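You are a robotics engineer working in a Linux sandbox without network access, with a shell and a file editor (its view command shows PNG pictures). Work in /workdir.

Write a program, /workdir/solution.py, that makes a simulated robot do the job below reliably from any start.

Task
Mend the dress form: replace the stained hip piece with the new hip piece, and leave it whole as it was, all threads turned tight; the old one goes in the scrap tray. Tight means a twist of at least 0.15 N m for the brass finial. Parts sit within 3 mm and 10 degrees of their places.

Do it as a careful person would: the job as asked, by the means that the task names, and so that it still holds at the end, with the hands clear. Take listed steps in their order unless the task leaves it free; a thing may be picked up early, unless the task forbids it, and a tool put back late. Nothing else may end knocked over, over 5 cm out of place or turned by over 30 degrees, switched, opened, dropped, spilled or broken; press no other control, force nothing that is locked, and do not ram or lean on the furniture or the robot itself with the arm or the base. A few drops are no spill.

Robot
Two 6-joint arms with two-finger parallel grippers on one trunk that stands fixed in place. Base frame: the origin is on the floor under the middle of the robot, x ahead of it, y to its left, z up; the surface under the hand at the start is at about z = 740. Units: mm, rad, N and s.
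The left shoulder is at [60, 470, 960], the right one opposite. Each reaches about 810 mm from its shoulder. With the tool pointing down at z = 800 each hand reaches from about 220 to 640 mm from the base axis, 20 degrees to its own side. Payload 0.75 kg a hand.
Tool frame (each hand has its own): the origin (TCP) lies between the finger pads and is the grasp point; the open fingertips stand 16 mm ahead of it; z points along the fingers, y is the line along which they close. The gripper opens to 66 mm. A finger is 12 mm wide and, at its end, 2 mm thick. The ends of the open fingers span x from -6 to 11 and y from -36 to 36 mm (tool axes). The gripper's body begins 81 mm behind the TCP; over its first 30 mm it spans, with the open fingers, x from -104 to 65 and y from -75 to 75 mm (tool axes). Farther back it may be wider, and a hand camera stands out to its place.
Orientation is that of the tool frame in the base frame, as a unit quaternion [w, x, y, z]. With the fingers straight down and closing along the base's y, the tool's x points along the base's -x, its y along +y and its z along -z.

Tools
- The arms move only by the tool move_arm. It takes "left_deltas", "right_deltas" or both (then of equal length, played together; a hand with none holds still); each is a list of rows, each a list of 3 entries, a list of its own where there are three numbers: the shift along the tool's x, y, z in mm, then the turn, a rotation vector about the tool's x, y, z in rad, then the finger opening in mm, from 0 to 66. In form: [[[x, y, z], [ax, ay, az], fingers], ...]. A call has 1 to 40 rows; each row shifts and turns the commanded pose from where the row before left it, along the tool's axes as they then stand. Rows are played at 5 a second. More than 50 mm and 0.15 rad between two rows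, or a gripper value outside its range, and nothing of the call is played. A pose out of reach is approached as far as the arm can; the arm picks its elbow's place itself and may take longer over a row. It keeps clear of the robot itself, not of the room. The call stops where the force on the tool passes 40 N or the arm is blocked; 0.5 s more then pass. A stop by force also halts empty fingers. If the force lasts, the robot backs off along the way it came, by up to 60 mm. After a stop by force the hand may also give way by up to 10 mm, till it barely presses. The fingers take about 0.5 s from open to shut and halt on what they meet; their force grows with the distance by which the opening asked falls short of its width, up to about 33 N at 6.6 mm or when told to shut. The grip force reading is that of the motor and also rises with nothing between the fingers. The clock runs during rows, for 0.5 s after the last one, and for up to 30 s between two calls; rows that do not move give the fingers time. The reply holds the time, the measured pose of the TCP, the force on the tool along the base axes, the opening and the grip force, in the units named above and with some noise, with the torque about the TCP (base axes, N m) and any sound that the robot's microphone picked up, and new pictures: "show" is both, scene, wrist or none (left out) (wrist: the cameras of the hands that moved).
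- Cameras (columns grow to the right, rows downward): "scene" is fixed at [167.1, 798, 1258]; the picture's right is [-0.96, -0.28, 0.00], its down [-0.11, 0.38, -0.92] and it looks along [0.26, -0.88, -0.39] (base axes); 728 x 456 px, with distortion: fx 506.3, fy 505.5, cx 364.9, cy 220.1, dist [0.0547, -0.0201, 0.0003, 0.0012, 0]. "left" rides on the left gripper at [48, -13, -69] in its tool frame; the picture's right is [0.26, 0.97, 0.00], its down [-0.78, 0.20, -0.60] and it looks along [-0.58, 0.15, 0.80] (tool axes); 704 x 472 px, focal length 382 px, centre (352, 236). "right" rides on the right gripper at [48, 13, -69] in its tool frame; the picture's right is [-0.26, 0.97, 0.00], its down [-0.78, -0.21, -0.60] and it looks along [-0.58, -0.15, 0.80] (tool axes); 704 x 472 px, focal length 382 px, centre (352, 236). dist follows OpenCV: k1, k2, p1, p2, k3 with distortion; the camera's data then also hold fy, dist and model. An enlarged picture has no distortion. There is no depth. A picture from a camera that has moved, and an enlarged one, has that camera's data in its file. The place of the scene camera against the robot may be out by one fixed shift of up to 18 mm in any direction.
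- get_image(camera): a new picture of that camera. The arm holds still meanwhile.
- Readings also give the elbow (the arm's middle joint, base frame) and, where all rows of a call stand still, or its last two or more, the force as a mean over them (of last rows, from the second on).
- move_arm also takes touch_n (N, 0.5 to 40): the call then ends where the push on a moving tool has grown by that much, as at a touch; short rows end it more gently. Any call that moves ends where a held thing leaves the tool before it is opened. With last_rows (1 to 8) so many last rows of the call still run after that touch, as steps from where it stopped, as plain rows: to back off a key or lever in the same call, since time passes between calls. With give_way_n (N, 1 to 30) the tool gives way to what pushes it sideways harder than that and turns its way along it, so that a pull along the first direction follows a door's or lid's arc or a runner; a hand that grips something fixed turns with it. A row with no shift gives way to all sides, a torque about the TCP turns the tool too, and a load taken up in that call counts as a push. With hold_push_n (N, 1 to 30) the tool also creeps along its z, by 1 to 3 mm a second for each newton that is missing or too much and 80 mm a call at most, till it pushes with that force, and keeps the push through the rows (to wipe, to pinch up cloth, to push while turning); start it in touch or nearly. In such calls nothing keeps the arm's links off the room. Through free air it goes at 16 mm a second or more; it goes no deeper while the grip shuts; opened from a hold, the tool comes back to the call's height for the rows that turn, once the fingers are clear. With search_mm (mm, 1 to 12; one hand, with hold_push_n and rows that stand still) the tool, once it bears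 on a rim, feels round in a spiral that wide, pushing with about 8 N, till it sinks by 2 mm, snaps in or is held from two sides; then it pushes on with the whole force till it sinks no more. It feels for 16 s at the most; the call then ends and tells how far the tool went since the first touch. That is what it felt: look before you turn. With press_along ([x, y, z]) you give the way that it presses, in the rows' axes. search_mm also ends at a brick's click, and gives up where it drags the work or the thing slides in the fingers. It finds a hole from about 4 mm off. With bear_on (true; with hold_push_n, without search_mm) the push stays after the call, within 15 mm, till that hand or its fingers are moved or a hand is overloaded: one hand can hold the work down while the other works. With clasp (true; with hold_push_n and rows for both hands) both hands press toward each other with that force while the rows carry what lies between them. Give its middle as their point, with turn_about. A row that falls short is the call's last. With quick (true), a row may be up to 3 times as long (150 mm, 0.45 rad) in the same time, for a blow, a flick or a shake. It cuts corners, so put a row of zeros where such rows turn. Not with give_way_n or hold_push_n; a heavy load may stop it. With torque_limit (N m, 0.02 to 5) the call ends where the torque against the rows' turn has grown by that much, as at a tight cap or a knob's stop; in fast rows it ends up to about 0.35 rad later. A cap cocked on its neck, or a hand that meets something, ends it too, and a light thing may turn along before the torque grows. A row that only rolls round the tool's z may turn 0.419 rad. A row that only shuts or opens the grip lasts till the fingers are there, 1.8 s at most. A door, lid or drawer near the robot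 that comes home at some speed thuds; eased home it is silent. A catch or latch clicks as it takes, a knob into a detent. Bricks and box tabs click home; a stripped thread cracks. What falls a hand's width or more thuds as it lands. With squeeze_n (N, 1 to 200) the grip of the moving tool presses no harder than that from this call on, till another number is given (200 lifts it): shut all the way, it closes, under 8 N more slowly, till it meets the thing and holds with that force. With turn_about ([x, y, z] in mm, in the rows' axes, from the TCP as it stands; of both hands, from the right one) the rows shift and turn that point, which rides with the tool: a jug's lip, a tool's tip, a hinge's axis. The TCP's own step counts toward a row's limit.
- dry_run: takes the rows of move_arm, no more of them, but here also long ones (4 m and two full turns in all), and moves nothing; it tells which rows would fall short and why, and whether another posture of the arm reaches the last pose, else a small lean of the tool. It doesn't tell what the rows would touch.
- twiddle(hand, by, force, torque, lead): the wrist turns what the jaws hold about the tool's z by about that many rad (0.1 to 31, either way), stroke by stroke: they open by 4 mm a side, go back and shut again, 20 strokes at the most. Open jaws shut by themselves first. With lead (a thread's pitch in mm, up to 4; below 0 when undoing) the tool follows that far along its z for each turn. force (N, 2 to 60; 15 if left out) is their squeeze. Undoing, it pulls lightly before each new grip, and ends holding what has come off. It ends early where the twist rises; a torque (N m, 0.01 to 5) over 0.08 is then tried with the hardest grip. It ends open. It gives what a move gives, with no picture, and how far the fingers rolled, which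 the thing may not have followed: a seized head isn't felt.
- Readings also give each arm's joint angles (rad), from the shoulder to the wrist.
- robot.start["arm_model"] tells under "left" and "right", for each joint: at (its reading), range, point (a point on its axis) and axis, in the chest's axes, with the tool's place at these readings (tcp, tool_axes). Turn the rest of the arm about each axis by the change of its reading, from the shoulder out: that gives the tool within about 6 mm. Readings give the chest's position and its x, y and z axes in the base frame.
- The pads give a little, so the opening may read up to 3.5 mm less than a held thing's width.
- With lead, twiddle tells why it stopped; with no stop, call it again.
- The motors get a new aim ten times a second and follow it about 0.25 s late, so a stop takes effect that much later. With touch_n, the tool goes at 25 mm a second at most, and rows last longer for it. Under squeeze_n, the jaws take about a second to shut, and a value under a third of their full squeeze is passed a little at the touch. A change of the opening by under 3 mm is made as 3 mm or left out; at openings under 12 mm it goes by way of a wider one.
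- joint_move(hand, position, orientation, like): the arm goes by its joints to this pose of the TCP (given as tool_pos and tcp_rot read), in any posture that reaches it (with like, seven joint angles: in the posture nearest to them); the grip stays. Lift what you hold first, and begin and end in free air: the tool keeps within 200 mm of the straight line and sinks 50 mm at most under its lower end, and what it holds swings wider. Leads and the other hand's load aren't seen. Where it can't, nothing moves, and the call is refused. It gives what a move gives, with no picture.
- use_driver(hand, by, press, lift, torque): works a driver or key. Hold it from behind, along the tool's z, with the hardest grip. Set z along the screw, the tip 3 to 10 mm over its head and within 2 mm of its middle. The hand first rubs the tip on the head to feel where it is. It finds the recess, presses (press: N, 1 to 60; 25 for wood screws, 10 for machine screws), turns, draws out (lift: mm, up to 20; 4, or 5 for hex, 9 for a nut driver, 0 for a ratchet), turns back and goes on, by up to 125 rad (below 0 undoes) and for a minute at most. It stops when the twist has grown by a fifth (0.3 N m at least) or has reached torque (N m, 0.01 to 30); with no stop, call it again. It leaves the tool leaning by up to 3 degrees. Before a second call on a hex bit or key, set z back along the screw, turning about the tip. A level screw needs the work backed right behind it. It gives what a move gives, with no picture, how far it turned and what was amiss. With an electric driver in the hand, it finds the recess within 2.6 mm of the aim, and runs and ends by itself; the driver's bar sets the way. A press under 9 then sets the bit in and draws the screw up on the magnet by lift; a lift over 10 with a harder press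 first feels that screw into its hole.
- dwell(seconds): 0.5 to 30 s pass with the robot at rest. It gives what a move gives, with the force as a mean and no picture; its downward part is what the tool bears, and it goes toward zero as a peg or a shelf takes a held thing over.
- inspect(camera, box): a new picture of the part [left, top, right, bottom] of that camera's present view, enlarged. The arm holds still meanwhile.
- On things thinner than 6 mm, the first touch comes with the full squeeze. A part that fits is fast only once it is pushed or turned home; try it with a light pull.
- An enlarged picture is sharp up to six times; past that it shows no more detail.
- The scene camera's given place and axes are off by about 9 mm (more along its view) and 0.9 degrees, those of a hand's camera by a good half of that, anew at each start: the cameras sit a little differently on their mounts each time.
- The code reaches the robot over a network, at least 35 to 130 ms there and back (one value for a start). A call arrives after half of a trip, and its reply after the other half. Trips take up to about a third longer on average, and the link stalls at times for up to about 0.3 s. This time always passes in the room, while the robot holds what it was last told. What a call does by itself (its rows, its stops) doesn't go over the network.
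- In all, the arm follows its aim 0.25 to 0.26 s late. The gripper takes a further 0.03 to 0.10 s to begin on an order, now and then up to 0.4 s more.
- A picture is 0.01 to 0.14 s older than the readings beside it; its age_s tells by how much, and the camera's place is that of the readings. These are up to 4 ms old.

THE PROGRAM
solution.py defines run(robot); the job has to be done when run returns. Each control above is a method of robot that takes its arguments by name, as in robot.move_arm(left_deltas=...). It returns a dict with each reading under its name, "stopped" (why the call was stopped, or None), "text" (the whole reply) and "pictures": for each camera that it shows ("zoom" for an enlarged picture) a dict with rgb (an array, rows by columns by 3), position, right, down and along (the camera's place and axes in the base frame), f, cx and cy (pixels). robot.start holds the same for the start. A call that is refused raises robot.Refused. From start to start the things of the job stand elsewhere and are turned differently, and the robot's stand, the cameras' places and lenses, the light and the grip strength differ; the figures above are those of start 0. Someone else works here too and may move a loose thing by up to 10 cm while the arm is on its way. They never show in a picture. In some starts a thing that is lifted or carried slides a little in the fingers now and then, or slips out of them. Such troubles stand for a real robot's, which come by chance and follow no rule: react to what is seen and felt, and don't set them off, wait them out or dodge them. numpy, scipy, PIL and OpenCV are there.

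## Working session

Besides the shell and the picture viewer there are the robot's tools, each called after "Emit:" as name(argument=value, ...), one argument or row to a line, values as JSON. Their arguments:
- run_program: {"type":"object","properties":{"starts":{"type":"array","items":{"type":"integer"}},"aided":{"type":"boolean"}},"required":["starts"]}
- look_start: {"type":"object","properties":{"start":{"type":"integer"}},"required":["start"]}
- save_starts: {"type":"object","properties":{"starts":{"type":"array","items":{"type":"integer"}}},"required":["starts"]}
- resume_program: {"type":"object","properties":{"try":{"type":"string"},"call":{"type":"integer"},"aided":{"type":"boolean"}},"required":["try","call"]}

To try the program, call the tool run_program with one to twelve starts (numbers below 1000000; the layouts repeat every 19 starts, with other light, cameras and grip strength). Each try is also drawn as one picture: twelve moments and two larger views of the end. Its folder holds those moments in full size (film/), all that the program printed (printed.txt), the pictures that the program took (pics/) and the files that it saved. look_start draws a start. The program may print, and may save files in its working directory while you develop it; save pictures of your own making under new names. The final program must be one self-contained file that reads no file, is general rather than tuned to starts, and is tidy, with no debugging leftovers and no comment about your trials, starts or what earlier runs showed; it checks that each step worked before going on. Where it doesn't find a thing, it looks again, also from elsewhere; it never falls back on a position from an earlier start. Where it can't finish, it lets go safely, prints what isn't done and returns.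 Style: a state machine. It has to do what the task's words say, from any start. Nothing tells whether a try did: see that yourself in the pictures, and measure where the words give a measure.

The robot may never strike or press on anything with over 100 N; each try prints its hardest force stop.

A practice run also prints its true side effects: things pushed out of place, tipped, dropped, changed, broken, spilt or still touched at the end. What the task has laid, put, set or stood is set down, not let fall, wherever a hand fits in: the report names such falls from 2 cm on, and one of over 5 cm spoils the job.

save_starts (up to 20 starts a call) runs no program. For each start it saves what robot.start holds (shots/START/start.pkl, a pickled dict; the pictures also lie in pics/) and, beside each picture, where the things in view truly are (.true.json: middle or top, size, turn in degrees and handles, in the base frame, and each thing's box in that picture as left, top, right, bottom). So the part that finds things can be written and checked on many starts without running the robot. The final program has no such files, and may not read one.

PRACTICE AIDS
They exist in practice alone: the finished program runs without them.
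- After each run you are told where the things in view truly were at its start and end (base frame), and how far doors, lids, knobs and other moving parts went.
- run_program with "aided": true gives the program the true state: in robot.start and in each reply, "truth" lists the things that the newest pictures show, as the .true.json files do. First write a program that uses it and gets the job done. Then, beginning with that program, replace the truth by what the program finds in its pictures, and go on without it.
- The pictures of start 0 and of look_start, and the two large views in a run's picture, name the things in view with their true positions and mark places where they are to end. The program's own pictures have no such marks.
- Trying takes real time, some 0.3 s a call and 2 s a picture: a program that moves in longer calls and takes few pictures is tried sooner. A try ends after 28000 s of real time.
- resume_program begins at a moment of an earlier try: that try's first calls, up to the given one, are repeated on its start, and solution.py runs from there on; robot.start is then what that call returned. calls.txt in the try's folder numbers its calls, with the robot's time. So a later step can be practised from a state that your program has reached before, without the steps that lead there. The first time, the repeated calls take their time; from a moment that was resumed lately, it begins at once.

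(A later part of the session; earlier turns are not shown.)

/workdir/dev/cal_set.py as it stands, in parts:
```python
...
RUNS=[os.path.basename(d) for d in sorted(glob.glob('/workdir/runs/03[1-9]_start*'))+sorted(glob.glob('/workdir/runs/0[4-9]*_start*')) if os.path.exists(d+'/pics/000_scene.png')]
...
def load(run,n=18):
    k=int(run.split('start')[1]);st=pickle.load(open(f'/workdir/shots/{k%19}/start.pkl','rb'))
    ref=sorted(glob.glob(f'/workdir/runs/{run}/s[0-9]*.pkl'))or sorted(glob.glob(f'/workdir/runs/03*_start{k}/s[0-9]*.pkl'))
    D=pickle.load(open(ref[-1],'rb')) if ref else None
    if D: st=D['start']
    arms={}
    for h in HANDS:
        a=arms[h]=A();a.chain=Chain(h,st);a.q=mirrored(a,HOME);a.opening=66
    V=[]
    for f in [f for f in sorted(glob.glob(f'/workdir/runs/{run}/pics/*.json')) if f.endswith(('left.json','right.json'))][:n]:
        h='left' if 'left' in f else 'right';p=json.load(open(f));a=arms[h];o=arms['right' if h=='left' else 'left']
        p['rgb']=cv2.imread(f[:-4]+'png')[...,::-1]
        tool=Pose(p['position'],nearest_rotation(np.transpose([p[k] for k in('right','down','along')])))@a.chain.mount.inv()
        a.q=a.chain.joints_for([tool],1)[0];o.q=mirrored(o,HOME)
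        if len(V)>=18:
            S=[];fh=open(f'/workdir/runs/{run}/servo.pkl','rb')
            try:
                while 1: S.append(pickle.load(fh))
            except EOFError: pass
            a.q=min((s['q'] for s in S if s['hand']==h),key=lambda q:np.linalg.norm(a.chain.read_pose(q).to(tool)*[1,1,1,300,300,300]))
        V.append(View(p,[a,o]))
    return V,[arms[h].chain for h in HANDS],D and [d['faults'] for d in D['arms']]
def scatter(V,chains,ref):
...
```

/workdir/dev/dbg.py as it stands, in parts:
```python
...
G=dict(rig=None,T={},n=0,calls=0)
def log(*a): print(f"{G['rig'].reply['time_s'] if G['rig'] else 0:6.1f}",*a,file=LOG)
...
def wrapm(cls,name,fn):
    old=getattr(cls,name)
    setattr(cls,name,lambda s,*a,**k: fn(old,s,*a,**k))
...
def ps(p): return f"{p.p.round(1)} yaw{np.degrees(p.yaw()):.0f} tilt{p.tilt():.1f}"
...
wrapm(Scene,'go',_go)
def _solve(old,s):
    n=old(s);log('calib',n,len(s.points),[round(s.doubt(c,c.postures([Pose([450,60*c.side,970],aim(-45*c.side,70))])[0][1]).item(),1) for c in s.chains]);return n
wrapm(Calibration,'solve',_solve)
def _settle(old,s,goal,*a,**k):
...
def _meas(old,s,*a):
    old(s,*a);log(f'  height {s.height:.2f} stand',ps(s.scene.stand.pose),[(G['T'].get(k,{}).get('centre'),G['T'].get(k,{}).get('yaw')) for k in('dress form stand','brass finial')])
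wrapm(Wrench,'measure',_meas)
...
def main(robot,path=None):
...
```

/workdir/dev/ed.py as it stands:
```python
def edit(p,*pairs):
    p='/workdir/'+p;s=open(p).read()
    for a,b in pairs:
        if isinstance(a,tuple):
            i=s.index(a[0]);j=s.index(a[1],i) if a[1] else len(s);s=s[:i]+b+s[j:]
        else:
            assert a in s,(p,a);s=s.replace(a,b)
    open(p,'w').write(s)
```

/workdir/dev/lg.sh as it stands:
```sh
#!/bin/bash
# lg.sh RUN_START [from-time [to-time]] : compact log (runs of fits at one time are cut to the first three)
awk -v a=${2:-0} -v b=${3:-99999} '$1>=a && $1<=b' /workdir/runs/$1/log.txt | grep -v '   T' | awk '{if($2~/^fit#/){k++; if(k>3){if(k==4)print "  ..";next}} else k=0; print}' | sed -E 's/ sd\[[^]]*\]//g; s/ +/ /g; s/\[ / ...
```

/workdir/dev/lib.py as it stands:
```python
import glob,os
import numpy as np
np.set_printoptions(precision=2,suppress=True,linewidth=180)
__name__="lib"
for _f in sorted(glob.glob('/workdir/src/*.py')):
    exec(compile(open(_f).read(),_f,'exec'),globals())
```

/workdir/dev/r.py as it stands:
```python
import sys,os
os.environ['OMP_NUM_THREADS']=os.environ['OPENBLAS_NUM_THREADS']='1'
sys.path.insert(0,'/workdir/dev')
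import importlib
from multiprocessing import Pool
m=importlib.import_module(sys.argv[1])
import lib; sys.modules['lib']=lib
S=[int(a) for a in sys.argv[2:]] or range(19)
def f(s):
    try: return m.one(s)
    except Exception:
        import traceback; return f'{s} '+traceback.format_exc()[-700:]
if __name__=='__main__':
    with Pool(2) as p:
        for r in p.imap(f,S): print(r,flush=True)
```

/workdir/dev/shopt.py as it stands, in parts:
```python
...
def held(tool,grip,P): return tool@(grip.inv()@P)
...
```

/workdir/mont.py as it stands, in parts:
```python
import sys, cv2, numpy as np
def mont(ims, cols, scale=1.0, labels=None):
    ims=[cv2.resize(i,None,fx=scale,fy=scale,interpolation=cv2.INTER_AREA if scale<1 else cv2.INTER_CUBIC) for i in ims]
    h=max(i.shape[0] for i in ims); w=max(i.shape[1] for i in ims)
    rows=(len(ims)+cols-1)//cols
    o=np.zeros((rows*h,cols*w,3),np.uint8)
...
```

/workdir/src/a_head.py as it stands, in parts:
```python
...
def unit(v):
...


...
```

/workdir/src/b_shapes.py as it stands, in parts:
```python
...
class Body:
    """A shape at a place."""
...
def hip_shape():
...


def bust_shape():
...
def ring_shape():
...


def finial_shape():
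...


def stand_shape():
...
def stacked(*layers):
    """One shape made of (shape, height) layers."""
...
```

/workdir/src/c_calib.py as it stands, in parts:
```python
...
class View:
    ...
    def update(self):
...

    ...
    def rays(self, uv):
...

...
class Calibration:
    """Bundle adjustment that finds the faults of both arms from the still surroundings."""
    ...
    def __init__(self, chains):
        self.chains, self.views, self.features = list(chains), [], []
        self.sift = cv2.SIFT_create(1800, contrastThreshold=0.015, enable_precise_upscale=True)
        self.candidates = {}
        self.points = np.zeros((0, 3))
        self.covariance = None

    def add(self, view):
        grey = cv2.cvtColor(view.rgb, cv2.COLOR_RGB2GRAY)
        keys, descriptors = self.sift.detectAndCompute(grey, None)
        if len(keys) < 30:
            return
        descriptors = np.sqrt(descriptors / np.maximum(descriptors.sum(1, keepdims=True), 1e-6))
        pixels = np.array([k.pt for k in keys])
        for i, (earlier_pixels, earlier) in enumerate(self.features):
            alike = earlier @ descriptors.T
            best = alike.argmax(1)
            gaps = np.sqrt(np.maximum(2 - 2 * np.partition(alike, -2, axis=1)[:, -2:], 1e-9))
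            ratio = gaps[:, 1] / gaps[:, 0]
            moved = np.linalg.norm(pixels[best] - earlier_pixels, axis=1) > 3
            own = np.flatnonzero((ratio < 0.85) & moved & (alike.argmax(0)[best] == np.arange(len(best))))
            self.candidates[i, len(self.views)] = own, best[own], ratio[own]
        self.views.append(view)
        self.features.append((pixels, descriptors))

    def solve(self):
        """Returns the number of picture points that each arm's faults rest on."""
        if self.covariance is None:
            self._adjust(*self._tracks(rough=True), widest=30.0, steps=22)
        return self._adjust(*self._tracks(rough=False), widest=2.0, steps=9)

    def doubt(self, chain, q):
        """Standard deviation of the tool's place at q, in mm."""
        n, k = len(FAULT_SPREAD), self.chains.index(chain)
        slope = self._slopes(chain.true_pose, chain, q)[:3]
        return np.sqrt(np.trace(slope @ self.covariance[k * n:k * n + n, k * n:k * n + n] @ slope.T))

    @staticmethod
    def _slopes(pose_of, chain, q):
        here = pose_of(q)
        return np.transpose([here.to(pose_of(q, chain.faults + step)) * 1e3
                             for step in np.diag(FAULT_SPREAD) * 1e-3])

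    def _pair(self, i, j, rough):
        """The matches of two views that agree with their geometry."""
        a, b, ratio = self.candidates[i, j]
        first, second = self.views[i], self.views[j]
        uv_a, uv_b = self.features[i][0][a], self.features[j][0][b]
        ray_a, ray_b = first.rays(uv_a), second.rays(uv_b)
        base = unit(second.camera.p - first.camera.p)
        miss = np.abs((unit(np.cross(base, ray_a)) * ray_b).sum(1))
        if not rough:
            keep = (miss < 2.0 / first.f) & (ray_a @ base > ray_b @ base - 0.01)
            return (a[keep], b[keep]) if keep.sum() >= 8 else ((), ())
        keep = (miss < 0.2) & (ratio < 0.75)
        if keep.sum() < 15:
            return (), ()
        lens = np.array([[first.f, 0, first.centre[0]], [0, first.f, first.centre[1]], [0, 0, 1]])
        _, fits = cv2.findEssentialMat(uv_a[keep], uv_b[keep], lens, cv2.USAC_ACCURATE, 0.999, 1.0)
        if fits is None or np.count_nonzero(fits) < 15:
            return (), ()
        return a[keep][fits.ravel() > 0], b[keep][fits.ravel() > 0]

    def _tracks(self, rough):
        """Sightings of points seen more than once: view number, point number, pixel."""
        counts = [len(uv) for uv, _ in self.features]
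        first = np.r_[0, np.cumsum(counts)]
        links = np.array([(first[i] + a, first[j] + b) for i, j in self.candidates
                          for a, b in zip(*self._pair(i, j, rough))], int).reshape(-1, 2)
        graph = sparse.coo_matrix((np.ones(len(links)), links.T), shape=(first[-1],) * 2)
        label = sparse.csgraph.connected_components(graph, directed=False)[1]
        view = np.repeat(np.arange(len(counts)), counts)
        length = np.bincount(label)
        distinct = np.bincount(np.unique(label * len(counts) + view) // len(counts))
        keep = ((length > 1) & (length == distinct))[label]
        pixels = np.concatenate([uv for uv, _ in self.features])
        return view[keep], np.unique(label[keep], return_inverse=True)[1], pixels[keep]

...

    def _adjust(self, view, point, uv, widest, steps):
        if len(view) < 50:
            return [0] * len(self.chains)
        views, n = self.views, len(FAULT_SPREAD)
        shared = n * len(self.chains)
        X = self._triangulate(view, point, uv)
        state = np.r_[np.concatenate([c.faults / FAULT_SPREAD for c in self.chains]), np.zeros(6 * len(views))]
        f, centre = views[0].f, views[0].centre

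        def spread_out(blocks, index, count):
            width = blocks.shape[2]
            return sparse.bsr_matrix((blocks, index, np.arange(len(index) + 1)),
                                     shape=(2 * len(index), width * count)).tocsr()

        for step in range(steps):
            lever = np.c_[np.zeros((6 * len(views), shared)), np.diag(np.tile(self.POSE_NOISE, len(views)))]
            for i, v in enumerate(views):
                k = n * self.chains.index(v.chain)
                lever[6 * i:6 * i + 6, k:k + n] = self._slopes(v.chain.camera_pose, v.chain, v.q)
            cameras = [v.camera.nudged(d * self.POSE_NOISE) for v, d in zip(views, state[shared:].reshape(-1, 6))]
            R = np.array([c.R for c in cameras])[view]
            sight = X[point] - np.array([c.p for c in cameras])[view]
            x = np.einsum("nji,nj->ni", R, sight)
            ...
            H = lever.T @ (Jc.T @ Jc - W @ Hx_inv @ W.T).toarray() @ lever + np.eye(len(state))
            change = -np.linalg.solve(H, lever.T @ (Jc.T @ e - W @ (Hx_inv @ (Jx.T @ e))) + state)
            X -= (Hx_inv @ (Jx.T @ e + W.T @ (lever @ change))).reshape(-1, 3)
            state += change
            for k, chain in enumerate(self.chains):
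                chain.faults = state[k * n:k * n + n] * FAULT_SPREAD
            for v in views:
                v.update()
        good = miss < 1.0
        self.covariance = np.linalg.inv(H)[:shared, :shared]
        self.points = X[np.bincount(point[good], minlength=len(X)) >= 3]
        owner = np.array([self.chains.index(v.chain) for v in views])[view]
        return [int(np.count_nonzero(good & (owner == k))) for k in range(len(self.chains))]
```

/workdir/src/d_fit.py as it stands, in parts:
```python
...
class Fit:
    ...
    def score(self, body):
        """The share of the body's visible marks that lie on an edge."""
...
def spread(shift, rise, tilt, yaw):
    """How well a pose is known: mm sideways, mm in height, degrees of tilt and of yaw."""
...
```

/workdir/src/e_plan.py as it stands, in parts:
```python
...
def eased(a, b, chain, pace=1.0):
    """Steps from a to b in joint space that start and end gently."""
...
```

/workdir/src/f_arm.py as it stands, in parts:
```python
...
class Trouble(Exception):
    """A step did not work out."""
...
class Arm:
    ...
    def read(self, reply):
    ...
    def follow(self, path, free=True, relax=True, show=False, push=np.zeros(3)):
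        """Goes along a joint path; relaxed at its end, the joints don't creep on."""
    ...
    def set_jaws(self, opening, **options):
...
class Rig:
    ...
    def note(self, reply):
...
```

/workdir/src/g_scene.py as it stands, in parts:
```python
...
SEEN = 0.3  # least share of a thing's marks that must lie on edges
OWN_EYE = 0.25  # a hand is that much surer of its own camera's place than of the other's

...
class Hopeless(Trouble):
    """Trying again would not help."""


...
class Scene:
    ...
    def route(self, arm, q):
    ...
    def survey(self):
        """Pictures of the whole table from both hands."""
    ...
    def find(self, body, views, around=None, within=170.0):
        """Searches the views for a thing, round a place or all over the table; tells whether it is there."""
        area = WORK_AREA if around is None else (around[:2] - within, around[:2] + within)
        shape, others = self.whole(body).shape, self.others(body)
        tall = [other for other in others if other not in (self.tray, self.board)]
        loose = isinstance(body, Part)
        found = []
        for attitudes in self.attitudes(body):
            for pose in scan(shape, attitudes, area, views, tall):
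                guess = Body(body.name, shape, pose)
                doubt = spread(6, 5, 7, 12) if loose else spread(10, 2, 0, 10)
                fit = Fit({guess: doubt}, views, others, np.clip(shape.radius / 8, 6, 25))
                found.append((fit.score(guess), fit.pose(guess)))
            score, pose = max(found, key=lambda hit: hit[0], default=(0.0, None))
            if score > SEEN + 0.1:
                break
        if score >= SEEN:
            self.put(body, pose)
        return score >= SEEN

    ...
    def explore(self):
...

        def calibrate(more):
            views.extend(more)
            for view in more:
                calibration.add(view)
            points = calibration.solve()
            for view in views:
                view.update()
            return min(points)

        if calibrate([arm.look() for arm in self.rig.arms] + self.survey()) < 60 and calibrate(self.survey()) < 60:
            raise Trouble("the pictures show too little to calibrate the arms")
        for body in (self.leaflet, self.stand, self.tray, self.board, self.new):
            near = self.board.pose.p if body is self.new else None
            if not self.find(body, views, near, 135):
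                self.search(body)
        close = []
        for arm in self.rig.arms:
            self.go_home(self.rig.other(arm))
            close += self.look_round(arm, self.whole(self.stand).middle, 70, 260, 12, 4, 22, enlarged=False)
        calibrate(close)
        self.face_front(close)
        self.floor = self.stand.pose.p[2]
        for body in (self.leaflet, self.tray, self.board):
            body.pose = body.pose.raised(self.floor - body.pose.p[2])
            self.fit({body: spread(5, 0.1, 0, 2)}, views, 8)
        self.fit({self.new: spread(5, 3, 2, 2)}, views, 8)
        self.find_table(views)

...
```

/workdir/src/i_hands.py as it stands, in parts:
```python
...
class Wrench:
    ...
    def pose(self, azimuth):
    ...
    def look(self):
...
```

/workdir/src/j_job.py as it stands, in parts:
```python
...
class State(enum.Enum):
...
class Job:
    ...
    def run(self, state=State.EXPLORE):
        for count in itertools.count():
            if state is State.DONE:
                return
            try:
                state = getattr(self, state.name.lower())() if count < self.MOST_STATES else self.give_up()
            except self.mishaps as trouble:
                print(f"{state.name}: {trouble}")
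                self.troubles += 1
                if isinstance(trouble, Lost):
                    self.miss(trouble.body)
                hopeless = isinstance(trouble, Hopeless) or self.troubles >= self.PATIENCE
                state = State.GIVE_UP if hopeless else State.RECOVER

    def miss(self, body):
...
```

```bash
cd /workdir/dev && cat > t_cal2.py <<'EOF'
from cal_set import *
MODE=os.environ.get('M','');GATES=eval(os.environ.get('G','(16,6)'));BL=float(os.environ.get('B',0))
class Cal(Calibration):
    def __init__(s,c):
        super().__init__(c)
        if 'c' in MODE: s.sift=cv2.SIFT_create(2500,contrastThreshold=0.008,enable_precise_upscale=True)
    def solve(s):
        if s.covariance is None:
            if 'n' not in MODE: s._adjust(*s._tracks(True),widest=30.,steps=22)
            for s.gate in GATES: s._adjust(*s._tracks(False),widest=min(s.gate,30),steps=12)
        s.gate=2
        return s._adjust(*s._tracks(False),widest=2.,steps=9)
    def _pair(s,i,j,rough):
        if rough: return super()._pair(i,j,rough)
        a,b,ratio=s.candidates[i,j];first,second=s.views[i],s.views[j]
        ray_a,ray_b=first.rays(s.features[i][0][a]),second.rays(s.features[j][0][b])
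        base=unit(second.camera.p-first.camera.p)
        miss=np.abs((unit(np.cross(base,ray_a))*ray_b).sum(1))
        keep=(miss<s.gate/first.f)&(ray_a@base>ray_b@base-0.01)&(ratio<(0.75 if s.gate>20 else 0.85))
        return (a[keep],b[keep]) if keep.sum()>=8 else ((),())
def one(i):
    run=RUNS[i];V,C,ref=load(run);t=time.time();cal=Cal(C);rng=np.random.default_rng(i)
    for v in V:
        if BL: v.rgb=np.clip(cv2.GaussianBlur(v.rgb.astype(np.float32),(0,0),BL)+rng.normal(0,3,v.rgb.shape),0,255).astype(np.uint8)
        cal.add(v)
    t1=time.time();n=cal.solve()
    return f'{min(n)}:{scatter(V,C,ref).max():.1f}'
EOF
for b in 1.0 1.6; do for c in "c (16,6)" "x (16,6)" "c (40,16,6)" "cn (80,40,16,6)"; do set -- $c; echo "== $b $c: $(B=$b M=$1 G=$2 python3 r.py t_cal2 0 1 2 3 5 8 9 14 17 19 | tr '\n' ' ')"; done; done
```

```text
== 1.0 c (16,6): 1205:0.6 1377:0.4 783:0.7 1094:1.1 1515:1.2 1153:0.4 1111:1.0 1185:1.0 1064:0.8 894:0.7 
== 1.0 x (16,6): 893:1.2 803:0.3 430:0.9 728:1.2 1196:1.1 828:0.4 737:0.8 797:0.8 728:0.8 520:0.8 
== 1.0 c (40,16,6): 1206:0.6 1377:0.4 784:0.6 1094:1.1 1521:1.2 1153:0.4 1108:1.0 1189:1.0 1068:0.8 894:0.7 
== 1.0 cn (80,40,16,6): 1206:0.6 1377:0.4 784:0.6 1094:1.1 1517:1.2 1153:0.4 1108:1.0 1189:1.0 1066:0.8 893:0.7 
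== 1.6 c (16,6): 667:1.3 799:0.6 421:1.1 597:1.2 867:1.0 733:0.6 623:0.7 686:0.8 656:0.7 478:1.0 
== 1.6 x (16,6): 444:1.2 409:0.5 204:4.6 319:1.5 591:0.9 472:0.7 355:0.6 428:1.0 385:0.6 275:1.1 
== 1.6 c (40,16,6): 671:1.3 797:0.6 426:1.0 601:1.1 875:1.5 728:0.7 622:0.7 694:1.4 654:0.8 494:1.2 
== 1.6 cn (80,40,16,6): 670:1.3 799:0.6 426:1.0 601:1.1 875:1.5 732:0.6 622:0.7 693:1.4 654:0.8 496:1.3 
```

```bash
cd /workdir && cat > /tmp/e2.py <<'EOF'
import sys; sys.path.insert(0,'/workdir/dev')
from ed import edit
edit('src/c_calib.py',
("cv2.SIFT_create(1800, contrastThreshold=0.015,","cv2.SIFT_create(2500, contrastThreshold=0.008,"),
('''        self.points = np.zeros((0, 3))
        self.covariance = None
''',''),
("grey = cv2.cvtColor(view.rgb, cv2.COLOR_RGB2GRAY)","grey = cv2.GaussianBlur(cv2.cvtColor(view.rgb, cv2.COLOR_RGB2GRAY), (0, 0), 0.7)"),
(("    def solve(self):","    @staticmethod"),
'''    def solve(self, gates):
        """Narrows the gate (px) for matches step by step; returns the fewest sightings that an arm's faults rest on."""
        for gate in gates:
            counts = self._adjust(*self._tracks(gate), widest=min(gate, 30.0))
        return min(counts)

'''),
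(("    def _pair(self","        \"\"\"Sightings of points"),
'''    def _pair(self, i, j, gate):
        """The matches of two views that agree with their geometry."""
        a, b, ratio = self.candidates[i, j]
        first, second = self.views[i], self.views[j]
        ray_a, ray_b = first.rays(self.features[i][0][a]), second.rays(self.features[j][0][b])
        base = unit(second.camera.p - first.camera.p)
        miss = first.f * np.abs((unit(np.cross(base, ray_a)) * ray_b).sum(1))
        keep = (miss < gate) & (ray_a @ base > ray_b @ base - 0.01) & (ratio < (0.75 if gate > 20 else 0.85))
        return (a[keep], b[keep]) if keep.sum() >= 8 else ((), ())

    def _tracks(self, gate):
'''),
("self._pair(i, j, rough)","self._pair(i, j, gate)"),
("def _adjust(self, view, point, uv, widest, steps):","def _adjust(self, view, point, uv, widest):"),
("for step in range(steps):","for step in range(12):"),
(("        good = miss < 1.0","        owner = "),""),
("np.count_nonzero(good & (owner == k))","np.count_nonzero((miss < 1.0) & (owner == k))"),
)
edit('src/g_scene.py',
(("        def calibrate(more):","        for body in (self.leaflet, self.stand, self.tray"),
'''        def calibrate(more, gates):
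            views.extend(more)
            for view in more:
                calibration.add(view)
            return calibration.solve(gates)

        views_at_start = [arm.look() for arm in self.rig.arms]
        if calibrate(views_at_start + self.survey(), GATES) < 150 and calibrate(self.survey(), GATES) < 150:
            raise Trouble("the pictures show too little to calibrate the arms")
'''),
("        calibrate(close)\n","        calibrate(close, GATES[-3:])\n"),
("OWN_EYE = 0.25","GATES = (80, 40, 16, 6, 2)  # px by which matched picture points may be off, as the calibration gets better\nOWN_EYE = 0.25"))
edit('dev/dbg.py',(("def _solve(old,s):","wrapm(Calibration"),"def _solve(old,s,g):\n    t=time.time();n=old(s,g);log('calib',n,f'{time.time()-t:.0f}s');return n\n"))
EOF
python3 /tmp/e2.py; cd dev; cat > t_cal.py <<'EOF'
from cal_set import *
def one(i):
    run=RUNS[i];V,C,ref=load(run,26);t=time.time();cal=Calibration(C)
    for v in V[:18]: cal.add(v)
    t1=time.time();n=cal.solve(GATES);o=f'{i} {run} {n} scatter {scatter(V[:18],C,ref).round(1)} {t1-t:.0f}+{time.time()-t1:.0f}s'
    for v in V[18:]: v.update();cal.add(v)
    t1=time.time();n=cal.solve(GATES[-3:])
    return o+f' | {n} {scatter(V,C,ref).round(1)} {time.time()-t1:.0f}s'
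EOF
python3 r.py t_cal $(seq 0 23)
```

```text
0 031_start0 1413 scatter [0.6 0.6 0.4] 5+3s | 2937 [0.5 0.4 0.3] 3s
1 031_start1 1855 scatter [0.4 0.4 0.4] 3+3s | 3290 [0.4 0.4 0.4] 2s
2 031_start16 1203 scatter [0.6 0.9 0.8] 4+3s | 2612 [0.5 0.5 0.4] 3s
3 031_start17 1322 scatter [1.1 0.6 0.6] 4+3s | 2465 [1.2 0.8 0.7] 3s
4 031_start18 1368 scatter [0.4 0.5 0.4] 3+3s | 3302 [0.2 0.2 0.3] 3s
5 031_start4 1992 scatter [1.1 0.9 1. ] 4+3s | 3515 [0.9 0.8 1. ] 3s
6 031_start5 1611 scatter [0.5 0.5 0.4] 4+3s | 3381 [0.4 0.4 0.4] 3s
7 031_start9 1752 scatter [0.7 0.5 0.4] 3+3s | 3662 [0.5 0.4 0.4] 3s
8 032_start12 1530 scatter [0.5 0.4 0.3] 2+3s | 2601 [0.4 0.4 0.3] 2s
9 032_start17 1331 scatter [0.6 0.5 0.7] 4+3s | 2406 [0.3 0.4 0.4] 2s
10 032_start18 1274 scatter [0.6 0.4 0.4] 3+3s | 3275 [0.3 0.2 0.3] 3s
11 032_start2 1758 scatter [0.5 0.5 0.4] 6+3s | 3252 [0.4 0.5 0.4] 3s
12 032_start3 1545 scatter [0.5 0.5 0.4] 2+3s | 3125 [0.4 0.3 0.3] 3s
13 032_start4 1951 scatter [0.6 0.6 0.7] 4+3s | 3449 [0.9 1.1 0.8] 2s
14 032_start6 1631 scatter [1.1 0.8 0.7] 2+3s | 2726 [1.1 0.7 0.6] 2s
15 032_start9 1768 scatter [0.4 0.4 0.3] 3+3s | 3650 [0.3 0.3 0.3] 3s
16 033_start12 1471 scatter [0.4 0.6 0.6] 2+3s | 2637 [0.4 0.5 0.5] 2s
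17 033_start17 1332 scatter [0.6 0.7 0.6] 4+3s | 2301 [0.6 0.7 0.8] 3s
18 033_start2 1729 scatter [0.4 0.3 0.3] 6+3s | 3161 [0.6 0.4 0.3] 3s
19 033_start3 1389 scatter [0.7 0.6 0.6] 2+3s | 2890 [0.4 0.3 0.3] 3s
20 033_start4 2008 scatter [0.7 0.7 0.8] 4+3s | 3549 [0.6 0.9 0.8] 2s
21 033_start6 1571 scatter [0.8 0.6 0.5] 2+3s | 2605 [0.5 0.5 0.5] 2s
22 033_start7 1502 scatter [0.5 0.3 0.3] 2+3s | 2998 [0.4 0.4 0.3] 2s
23 033_start8 1831 scatter [0.5 0.5 0.6] 2+3s | 4057 [0.3 0.3 0.3] 2s
```

```bash
cd /workdir/dev && cat > t_cal3.py <<'EOF'
from cal_set import *
def one(i):
    run=RUNS[i];V,C,ref=load(run,26);cal=Calibration(C)
    for v in V[:18]: cal.add(v)
    cal.solve(GATES)
    for v in V[18:]: v.update();cal.add(v)
    cal.solve(GATES[-3:]);new=[c.faults for c in C]
    D=pickle.load(open(min(glob.glob(f'/workdir/runs/{run}/s[0-9]*.pkl'),key=lambda f:int(f.split('/s')[-1][:-4])),'rb'))
    form=Body('s',stacked((stand_shape(),0.),(hip_shape(),48.),(bust_shape(),110.),(ring_shape(),198.),(finial_shape(),208.)),D['poses']['stand'])
    o=f'{i} {run}'
    for F in (ref,new):
        for c,f in zip(C,F): c.faults=f
        for v in V: v.update()
        r=[]
        for b in (form,Body('h',hip_shape(),D['poses']['new hip piece'])):
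            fit=Fit({b:spread(5,5,1,3)},V,[],8,0.05);r.append(f'{fit.score(b):.3f}')
        P=[Fit({form:spread(5,5,0,3)},[v for v in V[18:] if v.chain is c],[],8,0.05).pose(form).p for c in C]
        o+=f' | {r} L-R {(P[0]-P[1]).round(1)}'
    return o
EOF
python3 r.py t_cal3 0 2 3 5 7 9 13 14 16 20 21 22
```

```text
0 031_start0 | ['0.531', '0.527'] L-R [0.3 0.3 0.1] | ['0.565', '0.600'] L-R [-0.1  0.3 -0.2]
2 031_start16 | ['0.445', '0.416'] L-R [0.2 0.  0.1] | ['0.476', '0.438'] L-R [-0.4  0.1  0.2]
3 031_start17 | ['0.454', '0.354'] L-R [-0.9 -0.6  0. ] | ['0.516', '0.443'] L-R [-0.6  0.6 -0.4]
5 031_start4 | ['0.441', '0.417'] L-R [-0.7 -2.4  0.2] | ['0.539', '0.514'] L-R [ 0.1 -0.2 -0.2]
7 031_start9 | ['0.495', '0.409'] L-R [ 0.1 -0.   0.1] | ['0.508', '0.430'] L-R [ 0.2 -0.1 -0.5]
9 032_start17 | ['0.495', '0.429'] L-R [-0.3  0.3  0. ] | ['0.527', '0.435'] L-R [-0.6  0.6 -0.3]
13 032_start4 | ['0.430', '0.406'] L-R [-0.5 -2.7  2.3] | ['0.535', '0.502'] L-R [-0.2 -0.1  0.1]
14 032_start6 | ['0.427', '0.415'] L-R [-0.8 -1.3  0.7] | ['0.449', '0.448'] L-R [0.4 1.6 0.2]
16 033_start12 | ['0.448', '0.395'] L-R [-0.2 -0.1  0.3] | ['0.469', '0.426'] L-R [-0.1  0.2 -0.7]
20 033_start4 | ['0.439', '0.438'] L-R [-0.4 -1.6  1.7] | ['0.531', '0.515'] L-R [-0.1 -0.3 -0.5]
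21 033_start6 | ['0.446', '0.431'] L-R [ 0.4 -0.3  0.6] | ['0.489', '0.453'] L-R [0.4 0.4 0. ]
22 033_start7 | ['0.487', '0.356'] L-R [ 0.4  0.4 -0.1] | ['0.500', '0.367'] L-R [ 0.1  0.4 -0.2]
```

```bash
cd /workdir && cat > /tmp/e3.py <<'EOF'
import sys; sys.path.insert(0,'/workdir/dev')
from ed import edit
edit('src/j_job.py',
("                self.troubles += 1\n","                self.troubles += self.PATIENCE / 2 if isinstance(trouble, Hopeless) else 1\n"),
('''                hopeless = isinstance(trouble, Hopeless) or self.troubles >= self.PATIENCE
                state = State.GIVE_UP if hopeless else State.RECOVER
''','''                state = State.RECOVER if self.troubles < self.PATIENCE else State.GIVE_UP
'''))
edit('src/g_scene.py',('"""Trying again would not help."""','"""Trying again is unlikely to help."""'))
EOF
python3 /tmp/e3.py; grep -n -E '==|!!|STOP|SHORT| way ' runs/033_start8/log.txt | cut -c1-140; grep -E 'SHORT|!!|STOP' runs/033_start{2,3,4,6,7,12}/log.txt | cut -c1-200
```

```text
1:   0.0 == explore call 0 
47: 149.0 == decide call 28 
49: 149.0 == unscrew call 28 
205: 474.2 == put call 213 
207: 474.2   way left dip72 az-71 cost140 [364.  -38.  742.9] yaw-120 tilt0.0 0s
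218: 498.8 == decide call 225 
220: 498.8 == take call 225 neck ring
222: 498.8   way left dip72 az-62 cost16 [477.7  78.9 940.8] yaw-92 tilt0.0 1s
232: 514.2 == put call 234 neck ring
234: 514.2   way left dip72 az-138 cost218 [364.  152.  742.9] yaw-168 tilt0.0 0s
242: 533.7 == decide call 243 
244: 533.7 == take call 243 bust piece
246: 533.7   way left dip38 az-92 cost4 [478.2  78.6 852.9] yaw-92 tilt0.0 0s
256: 552.5 == put call 251 bust piece
258: 552.5   way left dip38 az-72 cost330 [554.  456.  742.9] yaw-72 tilt0.0 0s
268: 572.2 == decide call 261 
270: 572.2 == take call 261 stained hip piece
272: 572.2   way right dip33 az89 cost79 [478.7  78.9 791.2] yaw-91 tilt0.0 2s
281: 598.0 STOP stopped in row 24 (right hand): the held thing left the tool; the commanded pose is now the measured one
282: 598.0 !! Trouble('the right arm stopped in row 24 (right hand): the held thing left the tool; the commanded pose is now the measured on
283: 598.0 == recover call 270 
289: 612.8 == decide call 276 
291: 612.8 == take call 276 stained hip piece
293: 612.8   way right dip33 az89 cost77 [479.4  78.1 791.8] yaw-91 tilt0.0 2s
304: 644.5 == put call 288 stained hip piece
306: 644.5   way right dip33 az130 cost15 [ 415.1 -330.7  746.7] yaw-50 tilt0.0 0s
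318: 671.0 == decide call 300 
320: 671.0 == take call 300 new hip piece
322: 671.0   way left dip33 az-43 cost16 [508.4 245.1 755.4] yaw137 tilt0.5 0s
335: 698.4 == put call 313 new hip piece
337: 698.4   way left dip33 az-92 cost10 [478.8  77.5 791.9] yaw88 tilt0.0 0s
363: 762.5 == decide call 345 
365: 762.5 == take call 345 bust piece
367: 762.5   way left dip38 az-73 cost10 [555.9 455.2 743.8] yaw-73 tilt0.5 0s
380: 786.2 == put call 357 bust piece
382: 786.2   way left dip38 az-92 cost12 [477.7  77.3 854.4] yaw-91 tilt0.0 0s
400: 831.0 == decide call 378 
402: 831.0 == take call 378 neck ring
404: 831.0   way left dip72 az-108 cost48 [363.3 151.4 742.4] yaw-168 tilt1.1 8s
417: 859.3 == put call 389 neck ring
419: 859.3   way left dip72 az-46 cost30 [477.8  76.  941.3] yaw-107 tilt0.0 0s
438: 914.0 == decide call 416 
440: 914.0 == take call 416 finial
442: 914.0   way left dip72 az-75 cost17 [366.5 -42.9 743.4] yaw-120 tilt1.5 1s
453: 940.8 STOP stopped in row 9 (left hand): the held thing left the tool; the commanded pose is now the measured one
454: 940.8 !! Trouble('the left arm stopped in row 9 (left hand): the held thing left the tool; the commanded pose is now the measured one')
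455: 940.8 == recover call 428 
501:1124.9 == decide call 472 
503:1124.9 == take call 472 finial
505:1124.9   way right dip40 az-179 cost216 [456.2 -14.9 755.5] yaw122 tilt90.5 0s
517:1146.4 == put call 485 finial
519:1146.4   way right dip40 az58 cost213 [478.2  76.5 957. ] yaw-17 tilt0.0 0s
533:1190.4 == decide call 505 
535:1190.4 == tighten call 505 
763:1551.1 == decide call 758 
765:1551.1 == inspect call 758 
runs/033_start3/log.txt:1189.7 SHORT [('left hand out of reach, approached as far as the arm can', "row 8 (row 8: the arm can't take that pose from this posture; short by 16.0 mm and 0.052 rad)")]
runs/033_start12/log.txt: 407.6 SHORT [('right hand out of reach, approached as far as the arm can', "row 9 (row 9: the arm can't take that pose from this posture; short by 32.0 mm and 0.087 rad)")]
runs/033_start12/log.txt: 558.0 !! Trouble('the scrap tray has moved')
runs/033_start12/log.txt: 686.9 !! Lost('the bust piece is not where it was')
runs/033_start12/log.txt: 943.8 SHORT [('right hand out of reach, approached as far as the arm can', "row 7 (row 7: the arm can't take that pose from this posture; short by 6.0 mm and 0.017 rad)")]
```

```bash
cd /workdir && dev/lg.sh 033_start8 914 1146 | grep -v glide | cut -c1-120; grep -B2 -A2 SHORT runs/033_start{3,12}/log.txt | grep -v '   T' | cut -c1-130
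```

```text
 914.0 go right [1.28 0.62 1.57 1.35 -0.85 0.3] err [-1 0.7 3]
 914.0 fit#105 1 neck ring s0.77 n131 d[-0.4 0.3 2.1 0.3 -0.2 -0] | stand s0.54 n154 d[1.4 -0.2 -0.4 0 0 1.6]
 914.0 == decide call 416 
 914.0 == take call 416 finial
 914.0 way left dip72 az-75 cost17 [366.5 -42.9 743.4] yaw-120 tilt1.5 1s
 926.4 go right [0 -0.51 1.87 0 1.5 -0.3] err [-1 0 -1.5]
 930.1 go left [-0.98 0.59 1.36 -0.1 0.89 0.41] err [0.9 -0.8 1.4]
 930.1 fit#106 1 finial s0.63 n107 d[-0.2 -0.5 -0.5 -0.1 0 -0]
 932.1 go left [-1 0.77 1.28 -0.11 0.79 0.41] err [-2.4 -0.9 0.1]
 932.1 fit#107 1 finial s0.69 n111 d[0.1 0.3 0.9 -0.2 0.3 -0]
 933.6 settle left [-2.1 -0.7 0.4 -0.4 0.4 0] -> [-0.1 0.5 0.4 0 -0.2 -0.1] miss 0.7 n1
 935.8 fit#108 1 finial s0.68 n129 d[0.1 0.1 -0.7 -0.1 -0.2 0]
 937.2 settle left [-1.2 -0.4 0.2 -0.3 -0.4 -0] -> [0 0.5 -0.5 -0.2 -0.7 0.2] miss 0.8 n1
 938.6 jaws left 0 {'squeeze_n': 28.0} 24.2
 940.8 STOP stopped in row 9 (left hand): the held thing left the tool; the commanded pose is now the measured one
 940.8 !! Trouble('the left arm stopped in row 9 (left hand): the held thing left the tool; the commanded pose is now th
 940.8 == recover call 428 
 942.9 jaws left 45 {} 45.2
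 951.4 go left [0 -0.51 1.87 0 1.5 0.3] err [0.7 -0.5 1.9]
 954.9 go right [0.67 0.07 1.93 0.51 1.03 -0.16] err [-0.4 0 0.9]
 960.0 go right [0.62 0.34 1.49 0.23 1.13 -2.2] err [1.1 1.1 1.4]
 965.1 go right [1.29 0.47 1.28 -0.21 1.49 0.66] err [1.2 0.6 0.9]
 969.8 go right [1.12 0.59 0.99 -0.1 1.37 2.4] err [-0.2 -1.1 0.9]
 969.8 fit#109 4 finial s0.41 n473 d[1 -1.8 3.1 -10.7 -4.1 -9.5]
 974.6 go right [1.22 0.64 1.15 -0.33 1.28 1.37] err [-0.3 -0.4 -0.5]
 978.8 go right [0.42 0.65 1.27 0.69 1.42 -0.68] err [0.2 0.4 -4.2]
 978.8 fit#110 2 finial s0.18 n283 d[1.6 -0.6 -1.5 -2.7 -14.9 -8.1]
 983.0 go right [0 -0.51 1.87 0 1.5 -0.3] err [-0.7 -1 1.3]
 986.2 go left [0 -0.51 1.87 0.22 1.64 1.34] err [0 0.2 -0.3]
 993.7 go left [0.28 0.47 0.82 -0.83 1.69 -2.09] err [-0.1 1.5 -1.4]
 997.7 go left [0.09 -0.19 1.53 -0.74 1.94 -0.53] err [1.1 0.5 0.3]
1000.6 go left [-1 -0.14 1.66 0.07 1.47 -1.24] err [-2 0.6 1.3]
1005.9 go left [-1.14 0.08 1.43 0.8 1.92 0.79] err [0.1 1.2 -0.1]
1010.5 go left [-1.04 -0.14 1.6 0.37 0.95 2.47] err [-0.3 1.5 -0.4]
1013.6 go left [-0.39 0.11 1.41 0.08 1.35 2.46] err [-0.4 -1.7 -1.3]
1016.9 go left [-0.29 -0.64 2 0.35 1.37 1.5] err [-0.1 0.1 -0]
1020.8 go left [0 -0.51 1.87 0 1.5 0.3] err [-0.2 -0.1 0.2]
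1024.0 go right [0 -0.51 1.87 -0.22 1.64 -1.34] err [0.1 0.6 0.4]
1031.5 go right [-0.28 0.47 0.82 0.83 1.69 2.09] err [-1.5 1.3 2]
1035.8 go right [-0.09 -0.19 1.53 0.74 1.94 0.53] err [0.2 -0.3 -0.3]
1038.7 go right [1 -0.14 1.66 -0.07 1.47 1.24] err [0.5 0.1 -1.3]
1044.0 go right [1.14 0.08 1.43 -0.8 1.92 -0.79] err [1.3 0.3 -0.9]
1048.7 go right [1.04 -0.14 1.6 -0.37 0.95 -2.47] err [-0.1 -0.3 1.5]
1051.7 go right [0.39 0.11 1.41 -0.08 1.35 -2.46] err [0.6 -0.8 -0.6]
1055.0 go right [0.29 -0.64 2 -0.35 1.37 -1.5] err [0.6 0.8 1.3]
1055.0 fit#111 16 finial s0.42 n1751 d[0.4 0.6 1 -4.3 -5.5 -4.6]
1073.9 go right [0.76 0.21 1.91 0.02 0.55 -1.35] err [-0.5 -1.1 -0.1]
1080.6 go right [1.29 0.45 1.62 2.39 -0.8 -0.48] err [1.6 1.1 -0.1]
1080.6 fit#112 2 finial s0.15 n250 d[2 -0.9 0.7 0.9 -10.1 2.8]
1087.3 go right [0 -0.51 1.87 0 1.5 -0.3] err [-0.4 1.6 -0.7]
1090.4 go left [-0.48 -0.15 2.15 -0.44 1.25 0.57] err [-0.7 0.5 0.1]
1095.4 go left [-0.5 0.16 1.74 -0.23 1.17 2.56] err [1.5 -0.1 -0.4]
1100.5 go left [-1.4 -0.01 1.96 0.27 1.3 -0.61] err [-0.1 -0.2 -0.4]
1104.5 go left [-1.33 0.43 1.32 0.17 1.47 -1.92] err [0.4 -1.2 -0.6]
1104.5 fit#113 4 finial s0.38 n342 d[3.7 -3.5 -1.6 -9.1 -8.1 4.2]
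1104.5 fit#114 4 finial s0.47 n326 d[2.6 -1.3 -6.8 22 9.5 4.7]
1104.5 fit#115 4 finial s0.57 n590 d[1.8 -7 -4.9 -15.2 -3 -11.5]
1115.3 go left [0 -0.51 1.87 0 1.5 0.3] err [-0.5 0.3 -0.8]
1119.0 go right [0.53 0.31 1.88 0.89 0.85 -0.44] err [-0.6 1.5 -0.4]
1124.9 go right [1.31 0.66 1.28 -0.7 1.05 2.78] err [-0.3 -0.8 0.3]
1124.9 fit#116 2 finial s0.63 n372 d[0.6 0.1 -0.4 1.3 0.8 -1.1]
1124.9 == decide call 472 
1124.9 == take call 472 finial
1124.9 way right dip40 az-179 cost216 [456.2 -14.9 755.5] yaw122 tilt90.5 0s
1132.2 go right [1.12 0.49 1.8 2.14 -0.57 1.59] err [1.4 0.2 -0.1]
1132.2 fit#117 1 finial s0.69 n196 d[-1 0.2 1.4 -0.1 0.3 0.2]
1134.3 go right [1.05 0.69 1.65 2.06 -0.51 1.62] err [1.5 1.5 -0.6]
1134.3 fit#118 1 finial s0.61 n196 d[0.5 -0.4 -0.7 -0.1 0.3 -0.1]
1135.7 settle right [1.5 1.3 0.7 0 0.4 0.1] -> [0 0.2 -0.9 -0.3 0.9 0.1] miss 1.0 n1
1137.9 fit#119 1 finial s0.63 n190 d[-0.1 0.4 0 0 -0.1 0.2]
1141.8 settle right [1.8 0.7 2.2 0.3 -0.4 0.2] -> [-0.5 0.2 0 0.2 0.4 0.3] miss 0.6 n3
1143.2 jaws right 0 {'squeeze_n': 28.0} 23.8
runs/033_start3/log.txt-1187.2 == inspect call 602 
runs/033_start3/log.txt:1189.7 SHORT [('left hand out of reach, approached as far as the arm can', "row 8 (row 8: the arm can't ta
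runs/033_start3/log.txt-1193.7   go left [ 0.   -0.51  1.87  0.    1.5   0.3 ] err [ 0.8 -2.1 -4.4]
runs/033_start3/log.txt-1198.0   go right [ 1.    0.52  1.34 -0.29  1.71  1.29] err [-1.  -0.1  1. ]
--
runs/033_start12/log.txt- 404.7   way left dip90 az-109 cost119 [554.  380.  740.2] yaw-144 tilt0.0 0s
runs/033_start12/log.txt: 407.6 SHORT [('right hand out of reach, approached as far as the arm can', "row 9 (row 9: the arm can't 
runs/033_start12/log.txt- 412.6   go right [-0.   -0.51  1.87 -0.    1.5  -0.3 ] err [ 2.5  1.5 -4.6]
runs/033_start12/log.txt- 419.0   go left [-0.24  0.68  1.4   0.14  1.05  1.57] err [ 0.9 -0.9 -0.1]
--
runs/033_start12/log.txt- 935.9   fit#115 1 finial s0.58 n82 d[-0.1 -0.1  0.1 -0.1  0.3 -0. ]
runs/033_start12/log.txt- 941.2   go right [ 1.    0.42  1.47  1.    0.66 -1.36] err [ 0.  -0.7 -2.1]
runs/033_start12/log.txt: 943.8 SHORT [('right hand out of reach, approached as far as the arm can', "row 7 (row 7: the arm can't 
runs/033_start12/log.txt- 947.7   go right [ 1.6   0.6   1.49  1.29 -0.92  0.28] err [ 1.1  1.9 -3.9]
runs/033_start12/log.txt- 947.7   fit#116 2 finial s0.58 n310 d[-0.8 -0.  -2.2 -1.2 -0.8  0. ] | stand s0.64 n468 d[-1.5  1.3  0.2
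```

```bash
cd /workdir/dev && cat > sv4.py <<'EOF'
from dv import *
def servo(run):
    S=[];fh=open(f'/workdir/runs/{run}/servo.pkl','rb')
    try:
        while 1: S.append(pickle.load(fh))
    except EOFError: pass
    return S
if __name__=='lib':
  import re
  for f in sorted(glob.glob('/workdir/runs/03[3-9]*/log.txt')):
    run=f.split('/')[-2];S=None
    for l in open(f):
        if 'SHORT' in l:
            t=float(l.split()[0]);h='left' if 'left hand' in l else 'right';S=S or servo(run)
            a=[s for s in S if s['hand']==h and s['t']<t][-1];b=[s for s in S if s['hand']==h and s['t']>t][0]
            print(run,t,l[l.index('row'):][:8],l[l.index('short by'):].strip());print('  from',a['q'],'got',b['q0'],'goal',b['q'])
EOF
python3 sv4.py; python3 - <<'EOF'
import sys; sys.path.insert(0,'/workdir/dev')
from dv import *
exec(open('/workdir/dev/sv4.py').read().split("if __name__")[0])
n=0;bad=0
for f in sorted(glob.glob('/workdir/runs/033*/servo.pkl')):
    for s in servo(f.split('/')[-2]):
        if s['q0'][4]*s['command'][4]<0:
            n+=1;e=np.abs(s['q']-s['command']).max()
            if e>0.05: print(f.split('/')[-2],s['t'],s['q0'],s['command'],s['q'])
print(n)
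EOF
```

```text
80
```

```bash
cd /workdir/dev && sed -i "s/if __name__=='lib':/if sys.argv[0].endswith('sv4.py'):/" sv4.py && python3 sv4.py; grep -A1 -B1 -n "^[ 0-9]*[0-9].*\(407\.6\|943\.8\)" ../runs/033_start12/calls.txt | cut -c1-200 | head
```

```text
033_start12 407.6 row 9 (r short by 32.0 mm and 0.087 rad)")]
  from [ 1.02  0.73  1.7  -1.17 -0.56  0.75] got [ 0.74  0.39  1.76 -0.71 -0.02  0.32] goal [-0.   -0.51  1.86 -0.    1.52 -0.3 ]
033_start12 943.8 row 7 (r short by 6.0 mm and 0.017 rad)")]
  from [ 1.    0.42  1.46  1.    0.66 -1.35] got [ 1.44  0.15  1.91  1.74  0.01 -1.33] goal [ 1.61  0.59  1.5   1.28 -0.92  0.28]
033_start3 1189.7 row 8 (r short by 16.0 mm and 0.052 rad)")]
  from [-0.82  0.27  2.08  0.68 -0.69 -1.78] got [-0.55  0.03  2.02  0.63 -0.01 -1.3 ] goal [ 0.01 -0.52  1.86 -0.    1.5   0.3 ]
141-141 404.9 s inspect
142:142 407.6 s move_arm
143-143 412.6 s move_arm
--
380-380 941.4 s inspect
381:381 943.8 s move_arm
382-382 947.7 s move_arm
```

```bash
cd /workdir && cat > /tmp/e4.py <<'EOF'
import sys; sys.path.insert(0,'/workdir/dev')
from ed import edit
edit('src/g_scene.py',("            if score > SEEN + 0.1:\n","            if score > SEEN + 0.25:\n"))
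EOF
python3 /tmp/e4.py; cat > dev/x_drop.py <<'EOF'
"practice only: lets a carried part fall once, to try the recovery"
from dbg import *
PLAN={}
def arm_plan(robot,table):
    t=[t for t in robot.start.get('truth',[]) if 'stand' in t['name']]
    PLAN['table']=table;PLAN['n']={}
def _go(old,s,arm,q,**k):
    if arm.held and 'todo' not in PLAN:
        x=G['T']['dress form stand']['centre'];key=min(PLAN['xy'],key=lambda k:np.hypot(*np.subtract(PLAN['xy'][k],x[:2])))
        PLAN['todo']=list(PLAN['table'].get(key,[]));log('drops',key,PLAN['todo'])
    if arm.held:
        n=PLAN['n'][arm.held.name]=PLAN['n'].get(arm.held.name,0)+1
        for d in PLAN['todo']:
            name,nth,share,tilt=d
            if name in arm.held.name and n==nth:
                PLAN['todo'].remove(d);way=s.route(arm,q)
                path=[q for a,b in zip([arm.q,*way],way) for q in eased(a,b,arm.chain,0.6)]
                path=path[:max(1,int(share*len(path)))];arm.follow(path)
                if tilt: arm.follow([arm.q+[0,0,0,0,0,tilt*k/5] for k in range(1,6)])
                log('DROP',arm.held.name,ps(arm.held.pose));print('(forced drop)',arm.held.name)
                arm.set_jaws(66);arm.rig.note(arm.rig.robot.dwell(seconds=1.0));arm.set_jaws(0)
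                raise Trouble('forced drop')
    return old(s,arm,q,**k)
wrapm(Scene,'go',_go)
PLAN['xy']={k:pickle.load(open(f'/workdir/dev/cal_{k}.pkl','rb'))['truth']['dress form stand']['centre'][:2] for k in range(19)}
EOF
cat > solution.py <<'EOF'
import sys; sys.path.insert(0,'/workdir/dev')
from dbg import *
import x_drop
def run(robot):
    Job.PATIENCE=10
    x_drop.arm_plan(robot,{10:[('bust',1,0.6,0)],11:[('bust',2,0.5,0.9)],13:[('stained',1,0.5,1.2)],14:[('new',1,0.4,1.2)],15:[('ring',1,0.5,0),('finial',2,0.5,0)],17:[('finial',1,0.5,0)],16:[('bust',1,0.9,0.8)],18:[('new',1,0.7,0),('ring',2,0.8,0.7)]})
    main(robot)
EOF
```

```text
(no output)
```

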